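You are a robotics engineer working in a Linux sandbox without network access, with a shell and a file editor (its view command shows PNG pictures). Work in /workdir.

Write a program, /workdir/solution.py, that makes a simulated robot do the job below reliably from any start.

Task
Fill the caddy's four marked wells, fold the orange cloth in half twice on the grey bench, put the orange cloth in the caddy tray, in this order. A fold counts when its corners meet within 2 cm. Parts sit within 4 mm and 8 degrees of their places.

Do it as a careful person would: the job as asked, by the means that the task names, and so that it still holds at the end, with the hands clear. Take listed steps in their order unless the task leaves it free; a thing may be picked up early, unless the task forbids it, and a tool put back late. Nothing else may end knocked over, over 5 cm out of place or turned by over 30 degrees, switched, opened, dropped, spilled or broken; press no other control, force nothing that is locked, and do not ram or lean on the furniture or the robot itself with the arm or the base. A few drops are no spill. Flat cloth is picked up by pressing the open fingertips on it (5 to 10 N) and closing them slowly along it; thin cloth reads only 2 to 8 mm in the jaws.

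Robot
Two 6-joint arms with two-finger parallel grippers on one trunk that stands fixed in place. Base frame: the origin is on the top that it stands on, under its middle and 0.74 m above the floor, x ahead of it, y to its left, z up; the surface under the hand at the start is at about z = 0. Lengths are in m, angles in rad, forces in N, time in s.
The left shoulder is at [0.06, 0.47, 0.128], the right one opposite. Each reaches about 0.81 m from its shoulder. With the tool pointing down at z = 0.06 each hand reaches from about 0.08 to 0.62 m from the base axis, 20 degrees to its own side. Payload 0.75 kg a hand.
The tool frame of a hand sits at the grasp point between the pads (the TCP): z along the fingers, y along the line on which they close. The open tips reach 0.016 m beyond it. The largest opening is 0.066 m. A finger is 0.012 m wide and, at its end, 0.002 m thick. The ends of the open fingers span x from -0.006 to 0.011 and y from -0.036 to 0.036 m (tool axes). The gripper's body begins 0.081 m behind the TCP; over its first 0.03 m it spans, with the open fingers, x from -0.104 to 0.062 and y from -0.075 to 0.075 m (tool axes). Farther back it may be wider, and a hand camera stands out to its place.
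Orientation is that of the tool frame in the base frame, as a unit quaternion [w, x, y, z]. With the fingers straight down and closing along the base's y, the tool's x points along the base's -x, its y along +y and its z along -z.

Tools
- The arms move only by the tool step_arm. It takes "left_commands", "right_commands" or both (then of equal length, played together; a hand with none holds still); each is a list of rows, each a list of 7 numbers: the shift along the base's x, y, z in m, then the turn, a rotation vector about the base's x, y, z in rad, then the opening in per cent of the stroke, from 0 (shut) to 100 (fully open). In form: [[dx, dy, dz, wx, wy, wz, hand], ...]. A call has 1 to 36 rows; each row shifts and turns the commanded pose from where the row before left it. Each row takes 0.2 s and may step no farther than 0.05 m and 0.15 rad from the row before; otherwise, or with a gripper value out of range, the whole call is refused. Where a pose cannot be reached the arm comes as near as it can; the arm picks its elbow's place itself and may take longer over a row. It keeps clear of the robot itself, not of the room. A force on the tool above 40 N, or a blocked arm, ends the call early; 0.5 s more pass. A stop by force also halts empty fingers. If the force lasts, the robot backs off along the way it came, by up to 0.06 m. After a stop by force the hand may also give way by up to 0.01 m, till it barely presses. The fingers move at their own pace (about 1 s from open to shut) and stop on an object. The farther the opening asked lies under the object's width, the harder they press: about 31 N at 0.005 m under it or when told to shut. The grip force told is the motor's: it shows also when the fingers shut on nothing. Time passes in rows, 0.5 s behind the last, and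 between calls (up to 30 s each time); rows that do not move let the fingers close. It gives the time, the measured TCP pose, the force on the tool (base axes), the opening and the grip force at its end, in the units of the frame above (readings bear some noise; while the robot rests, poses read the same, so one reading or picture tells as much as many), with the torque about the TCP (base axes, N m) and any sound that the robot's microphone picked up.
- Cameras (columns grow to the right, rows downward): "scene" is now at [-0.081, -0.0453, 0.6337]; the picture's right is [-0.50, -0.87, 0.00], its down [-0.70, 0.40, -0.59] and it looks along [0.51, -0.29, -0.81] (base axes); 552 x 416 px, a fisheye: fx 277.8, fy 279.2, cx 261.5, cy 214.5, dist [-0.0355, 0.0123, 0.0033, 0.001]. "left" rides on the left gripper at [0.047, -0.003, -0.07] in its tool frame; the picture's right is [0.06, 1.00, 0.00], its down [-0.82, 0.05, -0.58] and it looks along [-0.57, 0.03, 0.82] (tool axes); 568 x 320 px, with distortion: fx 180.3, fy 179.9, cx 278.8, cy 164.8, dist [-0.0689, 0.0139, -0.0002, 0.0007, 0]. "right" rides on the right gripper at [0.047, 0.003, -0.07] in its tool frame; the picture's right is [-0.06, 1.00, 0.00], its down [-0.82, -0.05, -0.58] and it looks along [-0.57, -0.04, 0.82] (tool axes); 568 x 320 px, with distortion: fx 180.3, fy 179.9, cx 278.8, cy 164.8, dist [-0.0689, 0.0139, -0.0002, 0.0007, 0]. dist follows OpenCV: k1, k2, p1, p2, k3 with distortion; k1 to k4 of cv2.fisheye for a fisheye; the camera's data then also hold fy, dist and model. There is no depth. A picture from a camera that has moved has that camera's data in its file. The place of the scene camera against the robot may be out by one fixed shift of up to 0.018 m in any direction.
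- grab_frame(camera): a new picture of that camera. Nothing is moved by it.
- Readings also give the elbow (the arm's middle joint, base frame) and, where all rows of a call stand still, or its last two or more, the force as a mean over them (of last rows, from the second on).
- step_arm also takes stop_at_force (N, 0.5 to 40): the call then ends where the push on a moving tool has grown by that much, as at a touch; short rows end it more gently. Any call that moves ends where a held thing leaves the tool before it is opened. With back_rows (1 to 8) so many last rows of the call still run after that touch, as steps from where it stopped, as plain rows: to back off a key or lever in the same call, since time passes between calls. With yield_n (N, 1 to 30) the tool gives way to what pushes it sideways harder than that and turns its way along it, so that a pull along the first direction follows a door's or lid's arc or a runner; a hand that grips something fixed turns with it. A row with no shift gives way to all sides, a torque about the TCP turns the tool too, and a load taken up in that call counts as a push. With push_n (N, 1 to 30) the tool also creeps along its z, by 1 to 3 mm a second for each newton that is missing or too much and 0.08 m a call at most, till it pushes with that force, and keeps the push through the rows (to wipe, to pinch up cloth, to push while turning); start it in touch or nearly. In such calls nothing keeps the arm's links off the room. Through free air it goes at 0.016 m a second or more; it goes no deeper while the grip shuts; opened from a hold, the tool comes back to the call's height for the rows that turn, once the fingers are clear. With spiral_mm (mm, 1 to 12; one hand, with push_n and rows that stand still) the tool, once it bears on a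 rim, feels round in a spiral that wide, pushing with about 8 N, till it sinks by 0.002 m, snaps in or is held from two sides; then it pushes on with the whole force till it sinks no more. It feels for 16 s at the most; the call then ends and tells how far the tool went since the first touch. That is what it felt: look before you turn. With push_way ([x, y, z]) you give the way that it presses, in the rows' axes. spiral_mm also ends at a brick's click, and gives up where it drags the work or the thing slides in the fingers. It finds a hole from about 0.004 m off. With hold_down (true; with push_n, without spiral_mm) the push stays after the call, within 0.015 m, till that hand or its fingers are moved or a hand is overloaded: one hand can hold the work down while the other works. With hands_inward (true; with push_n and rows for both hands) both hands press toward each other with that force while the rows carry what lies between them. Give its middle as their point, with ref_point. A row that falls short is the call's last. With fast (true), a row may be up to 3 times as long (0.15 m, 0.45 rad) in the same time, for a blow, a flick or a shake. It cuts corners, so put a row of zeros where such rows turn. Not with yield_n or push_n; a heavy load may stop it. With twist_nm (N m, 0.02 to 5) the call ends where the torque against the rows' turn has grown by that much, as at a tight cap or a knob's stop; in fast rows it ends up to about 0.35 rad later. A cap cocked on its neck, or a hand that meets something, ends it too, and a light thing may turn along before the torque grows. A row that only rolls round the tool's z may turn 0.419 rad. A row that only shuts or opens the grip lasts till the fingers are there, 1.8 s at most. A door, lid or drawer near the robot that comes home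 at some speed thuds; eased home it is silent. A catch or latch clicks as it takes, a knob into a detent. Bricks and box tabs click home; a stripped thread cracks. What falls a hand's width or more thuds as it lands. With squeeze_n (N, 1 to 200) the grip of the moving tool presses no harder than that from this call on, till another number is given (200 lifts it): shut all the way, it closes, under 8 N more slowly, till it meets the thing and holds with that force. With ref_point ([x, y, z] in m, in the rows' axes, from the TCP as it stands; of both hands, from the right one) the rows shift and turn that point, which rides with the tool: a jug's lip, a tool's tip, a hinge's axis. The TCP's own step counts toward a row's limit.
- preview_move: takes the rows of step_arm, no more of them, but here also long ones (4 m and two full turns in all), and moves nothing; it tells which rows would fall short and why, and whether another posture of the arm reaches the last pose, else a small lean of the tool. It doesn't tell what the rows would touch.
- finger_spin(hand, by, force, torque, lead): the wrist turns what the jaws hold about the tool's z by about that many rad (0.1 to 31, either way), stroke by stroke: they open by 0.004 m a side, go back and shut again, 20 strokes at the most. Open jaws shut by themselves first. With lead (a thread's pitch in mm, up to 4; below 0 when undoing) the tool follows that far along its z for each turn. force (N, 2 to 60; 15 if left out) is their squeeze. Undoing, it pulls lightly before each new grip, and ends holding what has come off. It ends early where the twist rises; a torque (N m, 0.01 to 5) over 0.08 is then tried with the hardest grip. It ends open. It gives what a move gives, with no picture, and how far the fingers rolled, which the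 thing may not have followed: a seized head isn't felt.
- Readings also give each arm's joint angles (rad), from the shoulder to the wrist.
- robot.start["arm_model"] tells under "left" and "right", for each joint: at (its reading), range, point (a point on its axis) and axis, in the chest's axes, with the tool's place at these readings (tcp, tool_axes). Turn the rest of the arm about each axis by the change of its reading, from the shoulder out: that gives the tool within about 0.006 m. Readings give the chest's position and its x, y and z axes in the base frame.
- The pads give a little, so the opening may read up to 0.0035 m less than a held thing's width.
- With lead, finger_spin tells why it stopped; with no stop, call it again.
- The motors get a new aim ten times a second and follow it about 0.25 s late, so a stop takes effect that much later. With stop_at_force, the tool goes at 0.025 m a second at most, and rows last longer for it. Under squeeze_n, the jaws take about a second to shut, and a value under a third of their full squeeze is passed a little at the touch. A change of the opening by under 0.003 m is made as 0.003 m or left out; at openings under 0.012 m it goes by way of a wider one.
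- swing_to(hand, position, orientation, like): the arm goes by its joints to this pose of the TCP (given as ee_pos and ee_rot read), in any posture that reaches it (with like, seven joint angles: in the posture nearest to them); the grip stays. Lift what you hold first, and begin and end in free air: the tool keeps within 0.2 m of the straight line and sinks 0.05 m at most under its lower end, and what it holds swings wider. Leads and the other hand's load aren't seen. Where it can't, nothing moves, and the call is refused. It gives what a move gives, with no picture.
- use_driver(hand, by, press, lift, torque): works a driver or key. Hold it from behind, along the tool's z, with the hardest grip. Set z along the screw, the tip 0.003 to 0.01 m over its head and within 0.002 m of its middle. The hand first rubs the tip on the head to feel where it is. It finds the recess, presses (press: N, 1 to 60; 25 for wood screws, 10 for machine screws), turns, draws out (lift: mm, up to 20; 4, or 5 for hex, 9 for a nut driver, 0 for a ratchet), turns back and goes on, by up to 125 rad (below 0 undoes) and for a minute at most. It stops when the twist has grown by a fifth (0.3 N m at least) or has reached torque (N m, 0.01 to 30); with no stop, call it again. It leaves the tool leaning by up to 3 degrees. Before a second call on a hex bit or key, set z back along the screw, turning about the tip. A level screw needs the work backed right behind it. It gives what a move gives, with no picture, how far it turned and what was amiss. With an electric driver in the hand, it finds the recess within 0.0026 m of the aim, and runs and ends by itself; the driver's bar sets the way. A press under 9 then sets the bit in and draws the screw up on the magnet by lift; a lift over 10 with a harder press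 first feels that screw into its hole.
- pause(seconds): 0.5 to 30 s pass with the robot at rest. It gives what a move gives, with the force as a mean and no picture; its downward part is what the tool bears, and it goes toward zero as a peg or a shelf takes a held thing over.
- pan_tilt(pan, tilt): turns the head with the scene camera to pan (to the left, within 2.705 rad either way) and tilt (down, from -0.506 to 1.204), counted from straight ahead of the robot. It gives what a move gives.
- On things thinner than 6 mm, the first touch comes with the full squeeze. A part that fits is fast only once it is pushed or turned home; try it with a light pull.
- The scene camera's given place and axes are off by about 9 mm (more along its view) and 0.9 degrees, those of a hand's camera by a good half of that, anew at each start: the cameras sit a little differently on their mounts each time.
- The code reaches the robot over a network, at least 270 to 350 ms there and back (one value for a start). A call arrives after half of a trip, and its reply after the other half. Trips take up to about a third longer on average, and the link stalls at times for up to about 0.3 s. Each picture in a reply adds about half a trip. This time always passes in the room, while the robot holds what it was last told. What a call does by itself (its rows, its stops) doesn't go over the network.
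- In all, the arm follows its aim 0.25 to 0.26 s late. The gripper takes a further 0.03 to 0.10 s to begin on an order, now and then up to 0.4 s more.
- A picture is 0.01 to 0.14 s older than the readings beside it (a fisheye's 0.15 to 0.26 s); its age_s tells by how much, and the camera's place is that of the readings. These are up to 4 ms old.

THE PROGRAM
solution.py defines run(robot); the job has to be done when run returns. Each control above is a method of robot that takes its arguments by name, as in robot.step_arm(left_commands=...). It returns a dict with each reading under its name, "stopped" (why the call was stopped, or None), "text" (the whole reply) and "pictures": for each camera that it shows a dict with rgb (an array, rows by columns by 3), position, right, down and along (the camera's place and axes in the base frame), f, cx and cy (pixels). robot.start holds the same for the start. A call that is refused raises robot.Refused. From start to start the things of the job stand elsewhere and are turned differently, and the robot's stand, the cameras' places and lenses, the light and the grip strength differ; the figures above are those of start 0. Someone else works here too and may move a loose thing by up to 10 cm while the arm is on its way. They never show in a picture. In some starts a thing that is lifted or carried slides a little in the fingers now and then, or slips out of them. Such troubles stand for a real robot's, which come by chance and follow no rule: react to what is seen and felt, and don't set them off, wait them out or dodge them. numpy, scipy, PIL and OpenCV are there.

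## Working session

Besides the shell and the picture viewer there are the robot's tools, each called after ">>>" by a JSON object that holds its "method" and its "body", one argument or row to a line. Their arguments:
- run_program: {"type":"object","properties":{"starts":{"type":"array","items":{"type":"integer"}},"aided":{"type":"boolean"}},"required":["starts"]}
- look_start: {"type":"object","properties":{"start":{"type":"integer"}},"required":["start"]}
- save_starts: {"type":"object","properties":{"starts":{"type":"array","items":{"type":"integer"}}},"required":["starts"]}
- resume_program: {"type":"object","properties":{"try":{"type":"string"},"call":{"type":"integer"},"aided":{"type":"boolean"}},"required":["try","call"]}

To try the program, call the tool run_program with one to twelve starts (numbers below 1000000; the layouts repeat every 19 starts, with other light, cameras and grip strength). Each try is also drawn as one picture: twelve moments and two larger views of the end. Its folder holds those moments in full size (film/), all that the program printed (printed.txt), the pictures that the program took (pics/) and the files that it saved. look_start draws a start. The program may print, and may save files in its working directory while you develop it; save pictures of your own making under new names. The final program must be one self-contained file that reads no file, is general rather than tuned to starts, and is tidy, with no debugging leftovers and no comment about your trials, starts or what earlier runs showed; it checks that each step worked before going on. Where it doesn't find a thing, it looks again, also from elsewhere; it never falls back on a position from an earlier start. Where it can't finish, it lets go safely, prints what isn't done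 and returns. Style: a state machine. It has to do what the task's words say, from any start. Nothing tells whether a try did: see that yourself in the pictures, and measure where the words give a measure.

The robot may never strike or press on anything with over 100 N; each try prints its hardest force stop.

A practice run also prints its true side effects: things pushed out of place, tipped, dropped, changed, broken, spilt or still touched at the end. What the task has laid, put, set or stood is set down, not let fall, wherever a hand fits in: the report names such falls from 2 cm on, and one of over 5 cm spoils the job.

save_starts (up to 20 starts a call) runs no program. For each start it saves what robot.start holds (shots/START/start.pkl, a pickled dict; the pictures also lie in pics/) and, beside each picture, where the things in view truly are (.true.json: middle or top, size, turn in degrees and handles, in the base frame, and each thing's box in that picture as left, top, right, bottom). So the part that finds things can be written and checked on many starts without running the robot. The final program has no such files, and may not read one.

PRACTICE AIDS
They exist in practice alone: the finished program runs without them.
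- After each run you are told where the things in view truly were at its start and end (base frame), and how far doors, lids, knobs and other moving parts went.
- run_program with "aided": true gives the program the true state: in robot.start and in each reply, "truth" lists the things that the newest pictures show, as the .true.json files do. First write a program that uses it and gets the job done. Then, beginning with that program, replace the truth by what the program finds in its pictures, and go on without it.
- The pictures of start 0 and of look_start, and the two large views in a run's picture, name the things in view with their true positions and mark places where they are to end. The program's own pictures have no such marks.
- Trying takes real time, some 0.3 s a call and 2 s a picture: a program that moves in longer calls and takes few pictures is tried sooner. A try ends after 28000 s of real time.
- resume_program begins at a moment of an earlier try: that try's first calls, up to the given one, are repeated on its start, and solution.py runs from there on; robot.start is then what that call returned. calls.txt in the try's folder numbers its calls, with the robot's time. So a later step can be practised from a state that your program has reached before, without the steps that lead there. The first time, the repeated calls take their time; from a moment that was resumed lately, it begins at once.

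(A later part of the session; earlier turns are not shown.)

View /workdir/runs/085_start69/film.png

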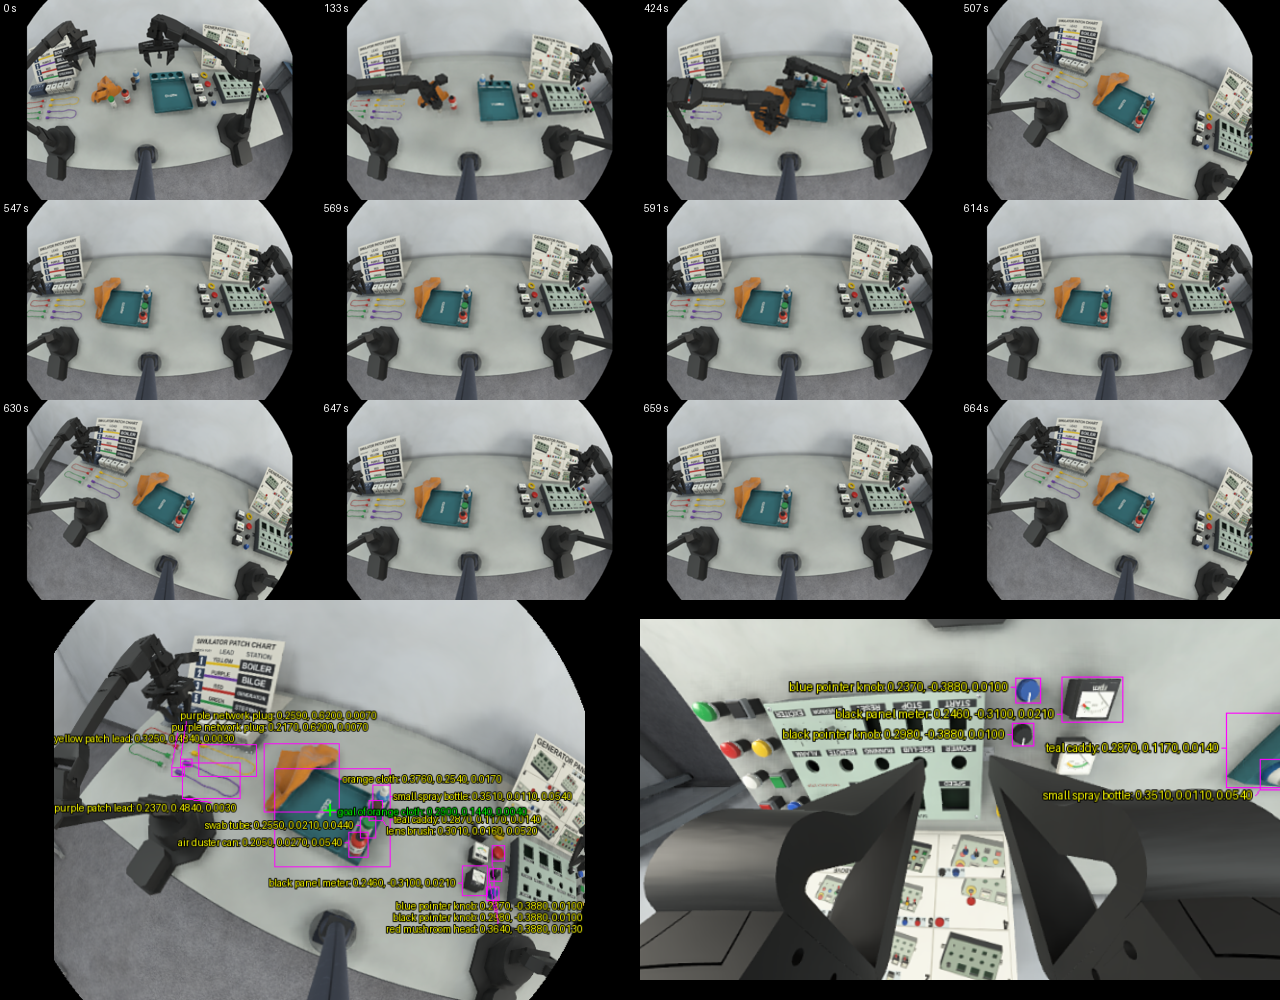

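```bash
cd /workdir; ls runs/085_start74 | tr '\n' ' ' | cut -c1-900; grep -E "caddy search|see_caddy|overview caddy" runs/085_start74/log.txt | cut -c1-120 | sed -n 1,60p; cat dev/p5_cloth.py
```

```text
calls.txt d0005.jpg d0007.jpg d0013.jpg d0015.jpg d0017.jpg d0019.jpg d0024.jpg d0029.jpg d0033.jpg d0035.jpg d0043.jpg d0045.jpg d0050.jpg d0052.jpg d0063.jpg d0065.jpg d0070.jpg d0072.jpg d0074.jpg d0076.jpg d0080.jpg d0085.jpg d0089.jpg d0091.jpg d0099.jpg d0101.jpg d0106.jpg d0108.jpg d0110.jpg d0114.jpg d0118.jpg d0121.jpg d0123.jpg d0131.jpg d0133.jpg d0139.jpg d0147.jpg d0149.jpg d0155.jpg d0157.jpg d0159.jpg d0162.jpg d0164.jpg d0175.jpg d0177.jpg d0182.jpg d0184.jpg d0186.jpg d0189.jpg d0191.jpg d0202.jpg d0204.jpg d0209.jpg d0211.jpg d0213.jpg d0216.jpg d0218.jpg d0228.jpg d0230.jpg d0236.jpg d0238.jpg d0240.jpg d0243.jpg d0245.jpg d0256.jpg d0258.jpg d0264.jpg d0266.jpg d0268.jpg d0271.jpg d0273.jpg d0284.jpg d0286.jpg d0292.jpg d0294.jpg d0296.jpg d0299.jpg d0301.jpg d0312.jpg d0314.jpg d0319.jpg d0321.jpg d0323.jpg d0326.jpg d0328.jpg d0339.jpg d0341.jpg d0347.jpg d0349.jpg 
#3 overview caddy 0.7748602193629132
#15 caddy search 0.18729216995317785 [ 0.006 -0.018  0.   ]
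#17 caddy search 0.1108414142767378 [-0.003  0.003  0.   ]
#17 see_caddy 45 [ 0.3916 -0.0638  0.0215] [0.2 0.4]
#19 see_caddy 29 [ 0.3858 -0.0572  0.0193] [0.  0.8]
#24 see_caddy 25 [ 0.3854 -0.0559  0.0197] [0.1 0.9]
#29 see_caddy 27 [ 0.3856 -0.0558  0.0194] [0.1 0.9]
#33 see_caddy 28 [ 0.3858 -0.0555  0.0194] [0.1 1. ]
#35 see_caddy 24 [ 0.3861 -0.0544  0.0194] [0.1 1.1]
#41 overview caddy 0.7273701040306227
#61 overview caddy 0.7474625283912907
#72 caddy search 0.25273705333597046 [ 0.006  -0.027   0.0067]
#74 caddy search 0.1647350678151826 [0.    0.006 0.   ]
#74 see_caddy 52 [ 0.3997 -0.1107  0.021 ] [0.2 0.4]
#76 see_caddy 50 [ 0.3957 -0.1043  0.0191] [0.4 1. ]
#80 see_caddy 44 [ 0.396  -0.1025  0.0201] [0.4 1.1]
#85 see_caddy 48 [ 0.3964 -0.1028  0.0202] [0.5 1.2]
#89 see_caddy 47 [ 0.3964 -0.1029  0.0202] [0.5 1.2]
#91 see_caddy 38 [ 0.3962 -0.102   0.0208] [0.5 1.4]
#97 overview caddy 0.7483253897038424
#108 caddy search 0.22708862375289185 [ 0.003  -0.015   0.0053]
#108 see_caddy 72 [ 0.4093 -0.1546  0.02  ] [0.7 2.8]
#110 see_caddy 69 [ 0.4075 -0.151   0.0204] [0.9 3.2]
#114 see_caddy 56 [ 0.4074 -0.1491  0.0212] [0.9 3.3]
#118 see_caddy 58 [ 0.4072 -0.149   0.0212] [0.9 3.3]
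#121 see_caddy 57 [ 0.4073 -0.1491  0.0213] [0.9 3.4]
#123 see_caddy 42 [ 0.4071 -0.1482  0.0218] [1.  3.4]
#129 overview caddy 0.6789317133006659
#145 overview caddy 0.6792962567523396
#157 caddy search 0.36151325231900044 [ 0.009  -0.045   0.0047]
#159 caddy search 0.3104756556116945 [0.009 0.036 0.   ]
#159 see_caddy 12 [ 0.4282 -0.2183  0.0308] [0.9 0.5]
#173 overview caddy 0.6623904903017241
#184 caddy search 0.3672737273421726 [ 0.012  -0.045   0.0047]
#186 caddy search 0.31328974062544984 [0.006 0.036 0.   ]
#186 see_caddy 12 [ 0.4267 -0.221   0.0299] [ 0.6 -0.2]
#200 overview caddy 0.6634779895989825
#211 caddy search 0.37940700712762704 [ 0.015  -0.033   0.0047]
#213 caddy search 0.35678771793667524 [-0.006 -0.012  0.   ]
#213 see_caddy 17 [ 0.4148 -0.2304  0.0279] [-1.7  0.5]
#226 overview caddy 0.6722329924086288
#238 caddy search 0.368662703767949 [ 0.012  -0.051   0.0047]
#240 caddy search 0.2974631968269507 [0.009 0.039 0.   ]
#240 see_caddy 13 [ 0.4274 -0.2226  0.0302] [ 0.7 -0.3]
#254 overview caddy 0.6622530264350711
#266 caddy search 0.35628518787955465 [ 0.009  -0.042   0.0047]
#268 caddy search 0.30641374755227796 [0.009 0.033 0.   ]
#268 see_caddy 12 [ 0.4285 -0.219   0.0308] [0.8 0.5]
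#282 overview caddy 0.6543441908981418
#294 caddy search 0.3550099674582671 [ 0.012  -0.045   0.0047]
#296 caddy search 0.30099394483837283 [0.006 0.036 0.   ]
#296 see_caddy 12 [ 0.4272 -0.2215  0.03  ] [ 0.7 -0. ]
#310 overview caddy 0.6623957950995288
#321 caddy search 0.37798081126514277 [ 0.012  -0.048   0.0047]
#323 caddy search 0.30838577576558024 [0.006 0.036 0.   ]
#323 see_caddy 12 [ 0.4264 -0.2222  0.0298] [ 0.6 -0.2]
#337 overview caddy 0.6639669377176659
#349 caddy search 0.3717853994022014 [ 0.012  -0.048   0.0047]
#351 caddy search 0.2984039302243913 [0.006 0.039 0.   ]
#351 see_caddy 13 [ 0.4257 -0.2199  0.0295] [ 0.5 -0.3]
# ---------------------------------------------------------------- the cloth

SIDE = 0.275                # length of the cloth's edges
INSET = 0.022               # an edge is pinched this far from its end
BITE = 0.035                # the length of cloth that a pinch gathers
JAWS = 0.06                 # the opening at which a pinch begins
END_SPAN = 0.08             # about as far apart the fingertips hold the end of the strip that the first fold makes
PITCH = 0.65                # how far the fingers point back when they let an edge go
VAGUE = 0.05                # a corner with a score this low is no more than a point on an edge

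Corner = namedtuple("Corner", "score tip inward")
Edge = namedtuple("Edge", "flaw left right middle span out")      # its corners as one sees them from outside
Pinch = namedtuple("Pinch", "cost corner axes")


def fit_line(points):
    """The middle of the points, their direction from the first to the last, and how far they stray from it."""
    middle = points.mean(0)
    _, spread, axes = np.linalg.svd(points - middle, full_matrices=False)
    return middle, axes[0] * np.sign(axes[0] @ (points[-1] - points[0])), spread[1] / np.sqrt(len(points))


def crossing(a, along_a, b, along_b):
    return a + along_a * np.cross(b - a, along_b)[2] / (np.cross(along_a, along_b)[2] + 1e-12)


class Outline:
    """The cloth's outline on the bench as one picture shows it, counter-clockwise in even steps."""

    STEP = 0.002

    def __init__(self, view, middle, half, cell):
        self.plan = plan = Plan(middle, half, cell, 0.002)
        orange = np.uint8(plan.lay(view, view.mask("orange", 1.2) & view.free) > 0.5)
        contours = cv2.findContours(orange, cv2.RETR_EXTERNAL, cv2.CHAIN_APPROX_NONE)[0]
        contour = max(contours, key=cv2.contourArea, default=np.zeros((1, 1, 2), np.int32))
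        self.area = cv2.contourArea(contour) * cell ** 2
        if self.area < 3e-4:
            raise Setback("the cloth is not in sight")
        points = gaussian_filter1d(plan.place(contour[::-1, 0]), 1.0, axis=0, mode="wrap")
        length = np.r_[0, np.cumsum(np.linalg.norm(np.diff(points, axis=0), axis=1))]
        steps = np.arange(0, length[-1], self.STEP)
        self.points = np.c_[np.interp(steps, length, points[:, 0]), np.interp(steps, length, points[:, 1]), 0 * steps]
        clear = cv2.erode(np.uint8(view.free), np.ones((7, 7), np.uint8), borderValue=0)
        self.seen = view.holds(clear, view.project(self.points))
        self.seen &= np.abs(self.points - middle)[:, :2].max(1) < half - 3 * cell
        self.middle = level(plan.place(np.argwhere(plan.fill(self.points))[:, ::-1].mean(0)))
        self.view = view  #D

    def arm(self, index, side, length):
        """The outline that leads off a point to one side, as far as it is seen."""
        indices = (index + side * np.arange(2, int(length / self.STEP))) % len(self.points)
        return self.points[indices[np.cumprod(self.seen[indices]) > 0]]

    def corners(self, length=0.045):
        """The outline's tips, in its order; the score is near 1 for a sharp right angle between straight edges."""
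        ahead, behind = (unit(np.roll(self.points, shift, axis=0) - self.points) for shift in (-7, 7))
        bend = np.arctan2(np.cross(-behind, ahead)[:, 2], (-behind * ahead).sum(1))
        corners = []
        for index in np.flatnonzero((bend > 0.6) & (bend == maximum_filter1d(bend, 13, mode="wrap")) & self.seen):
            arms = [self.arm(index, side, length) for side in (1, -1)]
            if min(map(len, arms)) < 6:
                continue
            (a, along_a, stray_a), (b, along_b, stray_b) = map(fit_line, arms)
            tip, angle = crossing(a, along_a, b, along_b), np.arccos(np.clip(along_a @ along_b, -1, 1))
            blunt = np.linalg.norm(tip - self.points[index])
            flaws = np.array([(angle - 1.53) / 0.3, stray_a / 0.002, stray_b / 0.002, blunt / 0.007])
            tip = tip if blunt < 0.006 else self.points[index]
            corners.append(Corner(1 / (1 + flaws @ flaws), tip, unit(along_a + along_b)))
        return corners

    def beyond(self, corner, out, aside, reach):
        """How far beyond a supposed corner the edge that faces out lies, at its end aside; NaN if it is not seen."""
        normals = np.cross(unit(np.roll(self.points, -4, axis=0) - np.roll(self.points, 4, axis=0)), UP)
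        gaps, places = np.array([out, aside]) @ (self.points - corner).T
        edge = self.seen & (normals @ out > 0.85) & (np.abs(gaps) < reach) & (places > -0.09) & (places < reach)
        return np.median(gaps[edge][np.argsort(-places[edge])[:20]]) if edge.sum() > 7 else np.nan

    def edge(self, left, right):
        """The outline from one corner to another; the flaw is near 0 for a straight edge between square corners."""
        start, end = (np.linalg.norm(self.points - corner.tip, axis=1).argmin() for corner in (left, right))
        points = np.roll(self.points, -start, axis=0)[:(end - start) % len(self.points) + 1]
        along = unit(right.tip - left.tip)
        out = np.cross(along, UP)
        bow = np.abs((points - left.tip) @ out).max()
        slants = np.arccos(np.clip([along @ left.inward, -along @ right.inward], -1, 1))
        flaw = (bow / 0.015) ** 2 + (((slants - 0.75) / 0.25) ** 2).sum() + 0.3 * (1 / left.score + 1 / right.score - 2)
        return Edge(flaw, left, right, (left.tip + right.tip) / 2, np.linalg.norm(right.tip - left.tip), out)

    def hems(self, limit=3.5):
        """The edges that seem to be a whole side of the cloth, best first. Ripples shorten an opened cloth's sides."""
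        edges = [self.edge(*pair) for pair in permutations(self.corners(), 2)]
        slack = 0.03 if self.area > 0.75 * SIDE ** 2 else 0.018
        edges = [edge._replace(flaw=edge.flaw + max((edge.span - SIDE) / 0.015, (SIDE - edge.span) / slack) ** 2)
                 for edge in edges]
        return sorted((edge for edge in edges if edge.flaw < limit), key=first)

    def stretches(self):
        """The straight parts of the outline that begin at a corner; long ones from good corners first."""
        edges = []
        for corner, side in product(self.corners(), (1, -1)):
            points = self.arm(np.linalg.norm(self.points - corner.tip, axis=1).argmin(), side, 0.25)
            while len(points) * self.STEP > 0.14 and fit_line(points)[2] > 0.004:
                points = points[:-3]
            if len(points) * self.STEP > 0.14:
                along = fit_line(points)[1]
                edge = self.edge(*(corner, Corner(VAGUE, points[-1], unit(side * np.cross(UP, along) - along)))[::side])
                edges.append(edge._replace(flaw=-corner.score - 3 * edge.span))
        return sorted(edges, key=first)

    def is_folded(self, times):
        """Whether the outline is that of the cloth folded in half once, or twice."""
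        spans = np.sort([side.span for side in self.sides()])
        sizes = SIDE / np.array([2, 2, times, times])
        return np.abs(spans / sizes - 1.1).max() < 0.35 and abs(self.area / (sizes[0] * sizes[3]) - 1.02) < 0.25

    def sides(self):
        """The edges of the least rectangle round the outline."""
        tips = np.c_[cv2.boxPoints(cv2.minAreaRect(np.float32(self.points[:, :2]))), np.zeros(4)]
        alongs = unit(np.roll(tips, -1, 0) - tips)
        corners = [Corner(1.0, *corner) for corner in zip(tips, unit(alongs - np.roll(alongs, 1, 0)))]
        return [self.edge(*pair) for pair in zip(corners, corners[1:] + corners[:1])]

    def shorter_diagonal(self):
        """Its two ends."""
        tips = [self.points[(self.points @ side.left.inward).argmin()] for side in self.sides()]
        return min(tips[::2], tips[1::2], key=lambda ends: np.linalg.norm(ends[1] - ends[0]))


def facing(axes):
    """The way that a hand's camera faces."""
    return unit(np.cross(axes[:, 1], UP))


def sweep_of(plan):
    """The way into the cloth along the line of the jaws."""
    jaws = unit(level(plan.axes[:, 1]))
    return jaws * np.sign(jaws @ plan.corner.inward)


def pinch_at(plan, bite=BITE):
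    """The pose with one fingertip on the cloth beside the corner and the other on the bench beyond the edge.

    A leaning finger stands on one end of its tip."""
    toe = TIP + [np.clip(-0.025 * plan.axes[2, 0], 0.0, 0.005), 0, 0]
    return plan.corner.tip + INSET * facing(plan.axes) + (bite - JAWS / 2) * sweep_of(plan) - plan.axes @ toe, plan.axes


def lean_for(span):
    """How far the hands lean apart so that their bodies keep clear of each other, with the fingertips that near."""
    return np.interp(span, (0.07, 0.15, 0.22), (0.66, 0.42, 0.12))


def room_cost(hand, tcp, axes, obstacles):
    """Lower for more room round the open hand and a more natural posture; infinite where it cannot be done."""
    if not (reachable(hand, tcp, axes, 0.58) and reachable(hand, tcp + 0.03 * UP, axes)):
        return np.inf
    near = np.vstack([obstacles[np.linalg.norm(obstacles[:, :2] - tcp[:2], axis=1) < 0.22], POLE])
    sweep = TIP + np.outer(np.linspace(-0.02, 0.02, 5), [0, 1, 0])
    room = clearance(tcp + np.vstack([hand_points(STROKE), sweep]) @ axes.T, near)
    return 0.3 * spin_of(hand, (tcp, axes)) ** 2 + max(0.0, 0.02 - room) ** 2 / 1e-4 if room > 0.003 else np.inf


def pinches(hand, corner, other, obstacles):
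    """The ways to pinch an edge at one end, facing the other, with both fingertips on the bench."""
    plans = []
    for skew, lean in product((0.0, 0.25, -0.25), (0.0, 0.15, -0.15, 0.3, -0.3, 0.45, 0.6)):
        plan = Pinch(0.0, corner, tool_axes(bearing(other.tip - corner.tip) + skew, lean))
        cost = 16 * skew ** 2 + 3 * (lean - 0.1) ** 2 + room_cost(hand, *pinch_at(plan), obstacles)
        plans.append(plan._replace(cost=cost))
    return plans


def pinch_pair(edge, obstacles):
    """Pinches for both hands at an edge's ends, or None."""
    pairs = [(left.cost + right.cost, left, right) for a, b in ((edge.left, edge.right), (edge.right, edge.left))
             if unit(a.tip - b.tip)[1] > -0.15
             for left, right in product(pinches("left", a, b, obstacles), pinches("right", b, a, obstacles))]
    for cost, *plans in sorted(pairs, key=first):
        if cost < 6 and apart(*map(pinch_at, plans)):
            return dict(zip(HANDS, plans))
    return None


def left_of(along):
    """The way across a track that is to the robot's left."""
    return np.cross(UP, along) * np.sign(along[0])


def abreast(middle, along, span, pitch=0.0):
    """The poses of both hands that hold an edge across a direction, their fingertips that far apart.

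    The fingers are pitched back against that direction. A hand leans farther aside where its arm would fall short."""
    left, poses, least = left_of(along), {}, lean_for(span)
    for hand, outside in zip(HANDS, (left, -left)):
        for lean in np.linspace(least, min(least + 0.3, 0.7), 7):
            axes = turn(pitch * np.cross(UP, along)) @ tool_axes(bearing(-outside), lean)
            poses[hand] = (middle + span / 2 * outside - axes @ TIP, axes)
            if np.linalg.norm(poses[hand][0] - WRIST_TO_TCP * axes[:, 2] - SHOULDER[hand]) < 0.58:
                break
    return poses


def flip_cost(end, along, obstacles):
    """The cost of folding the strip over from the end that has its middle there."""
    places = [end + 0.005 * along] + [end + (x - end[0]) * along + 0.02 * UP for x in (0.2, 0.39)]
    return 20 * end[1] + sum(room_cost(hand, *pose, obstacles)
                             for place in places for hand, pose in abreast(place, along, END_SPAN).items())
```

```bash
cd /workdir; cat dev/p3_arms.py; sed -n 215,246p dev/p9_fold.py
```

```text
# ---------------------------------------------------------------- the robot

class Setback(Exception):
    """A step did not go as planned."""


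class Arms:
    """Moves the soft arms to absolute poses, closing the loop on their readings, and takes pictures."""

    def __init__(self, robot):
        self.robot, self.reply = robot, robot.start
        self.pose, self.opening, self.mount, self.offsets = {}, {}, {}, {}
        self.take(robot.start)
        self.aim = dict(self.pose)
        for hand in HANDS:
            tcp, axes = self.pose[hand]
            view = View(robot.start["pictures"][hand])
            self.opening[hand] = STROKE if self.gap(hand) > 0.05 else 0.0
            self.mount[hand] = ((view.origin - tcp) @ axes, view.axes @ axes)
            self.offsets[hand] = [finger_offset(view, tcp, axes, self.gap(hand))]

    def take(self, reply):
        self.reply = reply
        for hand in HANDS:
            w, x, y, z = reply[hand + "_ee_rot"]
            self.pose[hand] = (np.array(reply[hand + "_ee_pos"], float), Rotation.from_quat([x, y, z, w]).as_matrix())

    def gap(self, hand):
        return self.reply[hand + "_finger_gap"]

    def squeeze(self, hand):
        return self.reply[hand + "_finger_force"]

    def point(self, hand, local):
        tcp, axes = self.pose[hand]
        return tcp + axes @ local

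    def play(self, rows, **options):
        """Plays rows of (shift, turn, opening in m); a stop that was not asked for is a setback."""
        for begin in range(0, len(next(iter(rows.values()))), 36):
            commands = {hand + "_commands": [[*map(float, row[:6]), float(np.clip(100 * row[6] / STROKE, 0, 100))]
                                             for row in rows[hand][begin:begin + 36]] for hand in rows}
            self.take(self.robot.step_arm(**commands, **options))
            if self.reply["stopped"]:
                log("STOP", self.reply["stopped"])  #D
                self.aim.update({hand: self.pose[hand] for hand in rows})
                if "spiral_mm" in options:
                    return
                raise Setback(self.reply["stopped"])

    def move(self, paths, step=0.04, trust=0.5, rest=0, **options):
        """Runs each hand through its list of poses. The share trust of the present lag is taken to last."""
        rows = {hand: [] for hand in paths}
        for hand in paths:
            (aim, axes), (tcp, read) = self.aim[hand], self.pose[hand]
            self.aim[hand] = (aim + trust * (tcp - aim), turn(trust * turn_between(axes, read)) @ axes)
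        for goals in zip(*paths.values()):
            goals = [within_reach(hand, *goal) for hand, goal in zip(paths, goals)]
            legs = {hand: np.r_[goal - self.aim[hand][0], turn_between(self.aim[hand][1], axes)]
                    for hand, (goal, axes) in zip(paths, goals)}
            count = 1 + int(max(max(np.linalg.norm(leg[:3]) / step, np.linalg.norm(leg[3:]) / 0.14)
                                for leg in legs.values()))
            for hand, goal in zip(paths, goals):
                rows[hand] += [np.r_[legs[hand] / count, self.opening[hand]]] * count
                self.aim[hand] = goal
        for hand in paths:
            rows[hand] += [np.r_[np.zeros(6), self.opening[hand]]] * rest
        self.play(rows, **options)
        for hand in paths: log("   move", hand, self.aim[hand][0], "lag", (1000 * (self.pose[hand][0] - self.aim[hand][0])).round(1), np.degrees(turn_between(self.aim[hand][1], self.pose[hand][1])).round(1), "F", self.reply[hand + "_wrist_force"], self.gap(hand), self.squeeze(hand))  #D
        if any(np.linalg.norm(self.aim[hand][0] - self.pose[hand][0]) > 0.05 for hand in paths):
            log(self.reply["text"])  #D
            self.aim.update({hand: self.pose[hand] for hand in paths})
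            raise Setback("the arm fell short of its aim")

    def shift(self, shifts, step=0.04, **options):
        """Shifts the command of each hand by so much, whatever its lag."""
        self.move({hand: [(self.aim[hand][0] + by, self.aim[hand][1])] for hand, by in shifts.items()},
                  step=step, trust=0.0, **options)

    def jacobian(self, hand):
        """The shift and turn of the tool (rows) for a turn of each joint (columns)."""
        (tcp, axes), elbow = self.pose[hand], np.array(self.reply[hand + "_elbow"])
        wrist = tcp - WRIST_TO_TCP * axes[:, 2]
        fore, across = unit(wrist - elbow), way(outward(hand, wrist) + np.pi / 2)
        joints = ((UP, SHOULDER[hand]), (across, SHOULDER[hand]), (across, elbow),
                  (fore, wrist), (unit(np.cross(fore, axes[:, 2])), wrist), (axes[:, 2], wrist))
        return np.array([np.r_[np.cross(axis, tcp - point), axis] for axis, point in joints]).T

    def run_up(self, hand, by):
        """Poses to the command shifted by so much, with each joint arriving the way it turns when the tool sinks."""
        jacobian, (aim, axes) = self.jacobian(hand), self.aim[hand]
        sides = np.sign(np.linalg.lstsq(jacobian, np.r_[-UP, 0, 0, 0], rcond=None)[0] + [0.2, 9, 0, 0.1, 0, 0.1])
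        back = -jacobian @ (sides * SLACK)
        return [(aim + by + back[:3], turn(back[3:]) @ axes)] * 2 + [(aim + by, axes)]

    def settle(self, goals, local, tolerance, tries=3, run_up=False):
        """Nudges the hands until the point local (tool axes) of each reads at its goal.

        A run-up takes the play out of the joints, so that the hand can go on straight down from there."""
        for attempt in range(tries):
            misses = {hand: goal - self.point(hand, local) for hand, goal in goals.items()}
            log("   settle", [(1000 * m).round(1) for m in misses.values()])  #D
            if all(np.linalg.norm(miss / tolerance) < 1 for miss in misses.values()) and (attempt or not run_up):
                return
            misses = {hand: miss * min(1, 0.02 / np.linalg.norm(miss)) for hand, miss in misses.items()}
            if run_up:
                self.move({hand: self.run_up(hand, miss) for hand, miss in misses.items()}, 0.014, 0.0)
            else:
                self.shift(misses, 0.008)

    def grip(self, openings, rows=1):
        """Changes the openings over so many rows."""
        self.work_jaws({hand: np.linspace(self.opening[hand], goal, rows + 1)[1:] for hand, goal in openings.items()})

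    def work_jaws(self, ramps, shifts=None, turns=None, **options):
        """Takes the jaws of each hand through a series of openings, with a shift and a turn of the fingertips for each."""
        rows = {hand: np.c_[np.zeros((len(ramp) + 1, 6)), [*ramp, ramp[-1]]] for hand, ramp in ramps.items()}
        for hand, series in rows.items():
            aim, axes = self.aim[hand]
            series[:-1, 3:6] = turns[hand] if turns else 0.0
            series[:-1, :3] = np.cross(axes @ TIP, series[:-1, 3:6]) + (shifts[hand] if shifts else 0.0)
            self.aim[hand] = (aim + series[:, :3].sum(0), turn(series[:, 3:6].sum(0)) @ axes)
            self.opening[hand] = ramps[hand][-1]
        self.play(rows, **options)
        for hand in ramps: log("   grip", hand, self.gap(hand), self.squeeze(hand), self.pose[hand][0], self.reply[hand + "_wrist_force"])  #D

    def touch(self, hands, force):
        """Lets the hands sink until they press down with that force."""
        for _ in range(12):
            before = {hand: self.pose[hand][0][2] for hand in hands}
            self.press({hand: [self.opening[hand]] * 3 for hand in hands}, force)
            if all(before[hand] - self.pose[hand][0][2] < 0.003 for hand in hands):
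                return
        raise Setback("the hand found nothing to rest on")

    def press(self, ramps, force, **options):
        """Works the jaws while the hands keep pressing down."""
        try:
            self.work_jaws(ramps, push_n=force, push_way=[0, 0, -1], **options)
        finally:
            for hand in ramps:
                self.aim[hand] = (self.pose[hand][0] - (0 if self.reply["stopped"] else 0.008) * UP, self.aim[hand][1])

    def level_jaws(self, hands, force):
        """Rocks each hand both ways on its open fingertips, and leaves it where it stands lowest: on both of them."""
        pivots = {hand: unit(np.cross(self.aim[hand][1][:, 1], UP)) for hand in hands}
        ramps, heights = {hand: [self.opening[hand]] * 3 for hand in hands}, []
        for angle in (-ROCK, 2 * ROCK):
            self.press(ramps, force, turns={hand: np.outer([0.5, 0.5, 0], angle * pivots[hand]) for hand in hands})
            heights.append({hand: self.point(hand, TIP)[2] for hand in hands})
        misses = {hand: np.clip((heights[0][hand] - heights[1][hand]) / self.opening[hand], -ROCK, ROCK) for hand in hands}
        self.press(ramps, force, turns={hand: np.outer([0.5, 0.5, 0], (misses[hand] - ROCK) * pivots[hand]) for hand in hands})
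        for hand in hands: log("level", hand, [round(1000 * h[hand], 1) for h in heights], round(1000 * self.point(hand, TIP)[2], 1), "miss %.3f y_z %.3f" % (misses[hand], self.pose[hand][1][2, 1]))  #D

    def look(self, camera):
        """A picture; that of a hand has its mounting error taken out and the fingers marked."""
        view = View(self.robot.grab_frame(camera=camera)["pictures"][camera])
        if camera in HANDS:
            place, facing = self.mount[camera]
            axes = Rotation.from_matrix(view.axes.T @ facing).as_matrix()
            tcp, offsets = view.origin - axes @ place, self.offsets[camera]
            self.pose[camera] = (tcp, axes)
            if len(offsets) < 3 and self.gap(camera) > STROKE - 0.001:
                offsets.append(finger_offset(view, tcp, axes, self.gap(camera)))
                log("offsets", offsets)  #D
            view.origin = view.origin - axes @ max(offsets, key=lambda offset: offset[1])[0]
            view.free = ~finger_cover(view, tcp, axes, self.gap(camera))
        return view

    def unwind(self, hand, pose):
        """Swings an arm whose wrist has gone over through its straight posture to a pose, in the posture of the start."""
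        if self.reply[hand + "_joint angles"][5] < 0:
            log("UNWIND", hand)  #D
            with suppress(Setback):
                self.move({hand: [(level(self.pose[hand][0], pose[0][2]), self.pose[hand][1])]})
            x, y, z, w = Rotation.from_matrix(pose[1]).as_quat()
            self.take(self.robot.swing_to(hand=hand, position=list(pose[0]), orientation=[w, x, y, z],
                                          like=list(self.robot.start[hand + "_joint angles"])))
            self.aim[hand] = self.pose[hand]

    def head(self, pan, tilt):
        self.take(self.robot.pan_tilt(pan=pan, tilt=tilt))


# ---------------------------------------------------------------- room for the hands

def hand_points(gap):
    """Points on the outside of a gripper with its camera (tool axes)."""
    sections = [(0.016, -0.002, 0.008, 0.002), (0.002, -0.008, 0.013, 0.007), (-0.012, -0.012, 0.016, 0.011),
                (-0.026, -0.016, 0.019, 0.016), (-0.04, -0.02, 0.023, 0.021), (-0.053, -0.024, 0.03, 0.034),
                (-0.07, -0.024, 0.03, 0.04)]
    fingers = [[x, side * (gap / 2 + y), z] for z, back, front, thick in sections
               for x in (back, front) for y in (0, thick) for side in (-1, 1)]
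    body = [[x, y, -0.085] for x in np.linspace(-0.104, 0.062, 8) for y in np.linspace(-0.075, 0.075, 7)
            if x > -0.05 or abs(y) < 0.03]
    camera = [[x, y, z] for x, z in ((0.035, -0.06), (0.05, -0.062), (0.066, -0.08)) for y in (-0.022, 0, 0.022)]
    return np.array(fingers + body + camera)


def clearance(points, obstacles):
    """Least distance of points from the bench's back wall and from obstacles, rows of (x, y, radius, top)."""
    beside = np.linalg.norm(points[:, None, :2] - obstacles[:, :2], axis=2) - obstacles[:, 2]
    above = points[:, 2:] - obstacles[:, 3]
    apart = np.where((beside > 0) & (above > 0), np.hypot(beside, above), np.maximum(beside, above))
    return min(apart.min(), WALL_X - points[:, 0].max())


def apart(left, right, margin=0.025):
    """Whether the two grippers keep clear of each other in these poses."""
    a, b = (tcp + hand_points(STROKE) @ axes.T for tcp, axes in (left, right))
    return np.linalg.norm(a[:, None] - b, axis=2).min() > margin


def spin_of(hand, pose):
    """How far the hand is turned from having its camera on the shoulder's side."""
    return wrap(bearing(np.cross(pose[1][:, 1], UP)) - outward(hand, pose[0]))


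def route(hand, start, goal, points, obstacles, margin=0.025):
    """Poses up, across and down that keep points (tool axes) clear of the obstacles and the wrist within its roll."""
    stops, spins = [start, goal], (spin_of(hand, start), spin_of(hand, goal))
    if abs(spins[0] - spins[1]) > 1.5:
        middle = (start[0] + goal[0]) / 2
        stops.insert(1, (middle, tool_axes(outward(hand, middle) + np.mean(spins), 0.2, outward(hand, middle))))
    sweep = np.vstack([a[0] + t * (b[0] - a[0]) + points @ (turn(t * turn_between(a[1], b[1])) @ a[1]).T
                       for a, b in zip(stops, stops[1:]) for t in np.linspace(0, 1, 14)])
    lift = max(0.0, margin - sweep[:, 2].min())
    for obstacle in obstacles[obstacles[:, 3] < TALL]:
        near = np.linalg.norm(sweep[:, :2] - obstacle[:2], axis=1) < obstacle[2] + margin
        lift = max(lift, obstacle[3] + margin - sweep[near, 2].min(initial=1.0))
    return [(point + lift * UP, axes) for point, axes in stops] + [goal]

        self.insets = {hand: (spots[hand] - plan.corner.tip) @ facing(plan.axes) - GATHER for hand, plan in plans.items()}
        arms.shift({hand: 0.035 * UP + 0.02 * sweep_of(plan) for hand, plan in plans.items()}, 0.015)
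        T("peeled"); log("PINCH", round(1000 * np.linalg.norm(spots["left"] - spots["right"])), self.insets, [round(p.corner.score, 2) for p in plans.values()])  #D
        try:
            self.check_hold(HANDS)
        except Setback:
            arms.shift({hand: -0.016 * UP - 0.03 * sweep_of(plan) for hand, plan in plans.items()}, 0.01)
            self.let_go({hand: -sweep_of(plan) for hand, plan in plans.items()})
            raise
        return plans, spots["left"], spots["right"]

    def check_hold(self, hands):
        for hand in hands: log("HOLD", hand, self.arms.gap(hand), self.arms.squeeze(hand), near_truth(self.arms.point(hand, TIP)))  #D
        if not all(self.arms.gap(hand) > 0.0006 and self.arms.squeeze(hand) > 1.5 for hand in hands):
            raise Setback("the cloth is not in the fingers")

    def check_bare(self, corner):
        """Looks whether a layer has stayed behind where the strip's open corner lay."""
        view, along = self.arms.look("left"), self.hold.along
        snap(view, "w")  #D
        spots = view.project([corner.tip + a * along + b * np.cross(along, UP)
                              for a, b in product(np.linspace(0.0, 0.035, 8), np.linspace(0.0, 0.05, 9))])
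        log("BARE", view.holds(view.mask("orange") & view.free, spots).mean(), view.holds(view.free, spots).mean())  #D
        if view.holds(view.mask("orange") & view.free, spots).mean() > 0.1:
            raise Setback("a layer of the cloth has stayed behind")

    def carry_edge(self, hold, stations, step, **options):
        """Takes the edge that both hands hold along a track, through stations of distance, height and any pitch."""
        origin, along, span = hold
        poses = [abreast(origin + distance * along + height * UP, along, span, *pitch) for distance, height, *pitch in stations]
        self.arms.move({hand: [pose[hand] for pose in poses] for hand in HANDS}, step, **options)
```

```bash
cd /workdir; python -c "
import cv2,numpy as np
ims=[cv2.imread('runs/085_start74/d0%s.jpg'%n) for n in ('108','157','159','213')]
print([i.shape for i in ims])
cv2.imwrite('tmp/a.png',np.vstack([np.hstack(ims[:2]),np.hstack(ims[2:])]))"; grep -n "class Caddy" -A125 dev/p2_vision.py
```

```text
[(640, 1136, 3), (640, 1136, 3), (640, 1136, 3), (640, 1136, 3)]
238:class Caddy:
239-    """The caddy's pose. Its x runs along the wells, its y from the tray to the wells; the origin is on the bench."""
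240-
241-    HALF_X, HALF_Y, BLOCK_Y, TOP, WALL, FLOOR = 0.1, 0.1225, 0.0675, 0.028, 0.021, 0.004
242-    WELLS = np.array([[x, 0.0984, 0.028] for x in (-0.0742, -0.0252, 0.0209, 0.0731)])
243-    RADII = (0.0179, 0.0124, 0.0150, 0.0194)
244-    TRAY = np.array([0.0, -0.0275, 0.004])
245-
246-    def __init__(self, origin, axes):
247-        self.origin, self.axes, self.yaw = origin, axes, bearing(axes[:, 0])
248-
249-    def at(self, local):
250-        return self.origin + np.asarray(local) @ self.axes.T
251-
252-    def local(self, points):
253-        return (points - self.origin) @ self.axes
254-
255-    def seat(self, part):
256-        """The pose of a part that stands in its well."""
257-        return Pose(self.at(level(self.WELLS[part.well], self.FLOOR)), self.axes[:, 2])
258-
259-    def mouth(self, view, part):
260-        """The pixels that show the inside of a part's well."""
261-        pixels = view.project(self.at(self.WELLS[part.well] + (self.RADII[part.well] + 0.003) * ring(16)))
262-        cover = np.zeros((view.height, view.width), np.uint8)
263-        return cv2.fillConvexPoly(cover, np.int32(hull(pixels.clip(-2000, 2000))), 1) > 0
264-
265-    def outline(self, z=0.0, margin=0.0):
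266-        return self.at([[x * (self.HALF_X + margin), y * (self.HALF_Y + margin), z]
267-                        for x, y in ((-1, -1), (1, -1), (1, 1), (-1, 1))])
268-
269-    @classmethod
270-    def search(cls, view, middle, yaws, spread, laden=False):
271-        """Matches the teal outline and the dark wells from above; gives the fit (1 at best) and the caddy.
272-
273-        A laden caddy has the cloth in its tray."""
274-        teal = view.mask("teal") & view.free
275-        if teal.sum() < 300:
276-            return 0.0, None
277-        wide, tight = Plan(middle, 0.18 + spread, 0.003, cls.TOP), Plan(middle, 0.18, 0.003, cls.TOP)
278-        body = wide.lay(view, 1.0 * (teal | view.mask("orange") & laden) - (view.mask("white") & view.free))
279-        dark = wide.lay(view, teal & (view.val < 0.6 * np.percentile(view.val[teal], 70)))
280-        best = (0.0, None)
281-        for yaw in yaws:
282-            guess = cls(level(middle), turn(yaw * UP))
283-            corners = np.vstack([guess.outline(), guess.outline(cls.TOP)])
284-            shape = tight.fill(hull(view.origin + (corners - view.origin) * (
285-                (cls.TOP - view.origin[2]) / (corners[:, 2:] - view.origin[2]))))
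286-            wells = sum(tight.fill(guess.at(c + r * ring(20))) for c, r in zip(cls.WELLS, cls.RADII))
287-            score = (cv2.matchTemplate(body, np.float32(shape), cv2.TM_CCORR)
288-                     + 3 * cv2.matchTemplate(dark, np.float32(wells - 0.05 * shape), cv2.TM_CCORR))
289-            _, top, _, cell = cv2.minMaxLoc(score / (shape.sum() + 3 * wells.sum()))
290-            if top > best[0]:
291-                best = (top, cls(level(wide.place(np.array(cell) + tight.size // 2)), guess.axes))
292-        return best
293-
294-    def edges(self, eye):
295-        """Points on the top edges (own axes), the way that leads off each, and what is seen beyond it."""
296-        around = ring(36)
297-        points = [c + r * around for c, r in zip(self.WELLS, self.RADII)]
298-        away, beyond = [-around] * 4, ["well"] * 4 * len(around)
299-        x, y, block = self.HALF_X, self.HALF_Y, self.BLOCK_Y
300-        sides = [([-x, y], [x, y], self.TOP, 40), ([x, -y - 0.001], [-x, -y - 0.001], self.WALL, 14),
301-                 ([-x, block], [-x, y], self.TOP, 12), ([x, y], [x, block], self.TOP, 12),
302-                 ([-x, -y], [-x, 0.05], self.WALL, 14), ([x, 0.05], [x, -y], self.WALL, 14)]
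303-        for a, b, z, count in sides:
304-            a, b = level(a, z), level(b, z)
305-            out = np.cross(UP, unit(b - a))
306-            if (eye - a) @ out < 0 or z == self.TOP:
307-                points.append(a + (b - a) * np.linspace(0.06, 0.94, count)[:, None])
308-                away.append(np.tile(out, (count, 1)))
309-                beyond += ["bench" if (eye - a) @ out < 0 else "side"] * count
310-        return np.vstack(points), np.vstack(away), np.array(beyond)
311-
312-    def match(self, view, reach):
313-        points, away, beyond = self.edges(self.local(view.origin))
314-        pixels, normals = view.normals(self.at(points), np.cross(UP, away) @ self.axes.T, away @ self.axes.T)
315-        teal, found, good = view.mask("teal", 0.7), pixels.copy(), np.zeros(len(points), bool)
316-        for kind, signal, least, behind, step in (("well", view.rgb[..., 1], 0.05, view.val < 0.6, 1.0),
317-                                                  ("bench", -view.rgb[..., 0], 0.1, view.mask("white"), 4.0),
318-                                                  ("side", view.rgb, 0.05, teal, 2.5)):
319-            these = beyond == kind
320-            if these.any():
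321-                found[these], fall = view.snap(signal, pixels[these], normals[these], reach)
322-                good[these] = (fall > least) & view.holds(behind, found[these] + step * normals[these])
323-        good &= view.holds(teal, found - 2.5 * normals) & view.inside(pixels, 3)
324-        good &= view.holds(view.free, pixels) & view.holds(view.free, found + normals)
325-        return points[good], found[good], normals[good]
326-
327-    def fit(self, view, well, leeway):
328-        """Fits the edges, the given well being off by about leeway; gives the number that agree, and the caddy."""
329-        caddy, pivot = self, self.WELLS[well]
330-        for reach in (10, 7, 5, 3, 2) if leeway > 0.003 else (5, 3, 2):
331-            points, found, normals = caddy.match(view, reach)
332-            if len(points) < 8:
333-                return 0, self
334-
335-            def moved(x):
336-                axes = turn(x[3:]) @ caddy.axes
337-                return Caddy(caddy.at(pivot) + x[:3] - axes @ pivot, axes)
338-
339-            def misses(x):
340-                return ((view.project(moved(x).at(points)) - found) * normals).sum(1)
341-
342-            def prior(x):
343-                other = moved(x)
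344-                return np.r_[other.at(pivot) - self.at(pivot), 0.2 * turn_between(self.axes, other.axes)] / leeway
345-
346-            shift = robust_fit(misses, prior, 6, reach)
347-            agree, caddy = (np.abs(misses(shift)) < 0.8).sum(), moved(shift)
348-        return agree, caddy
349-
```

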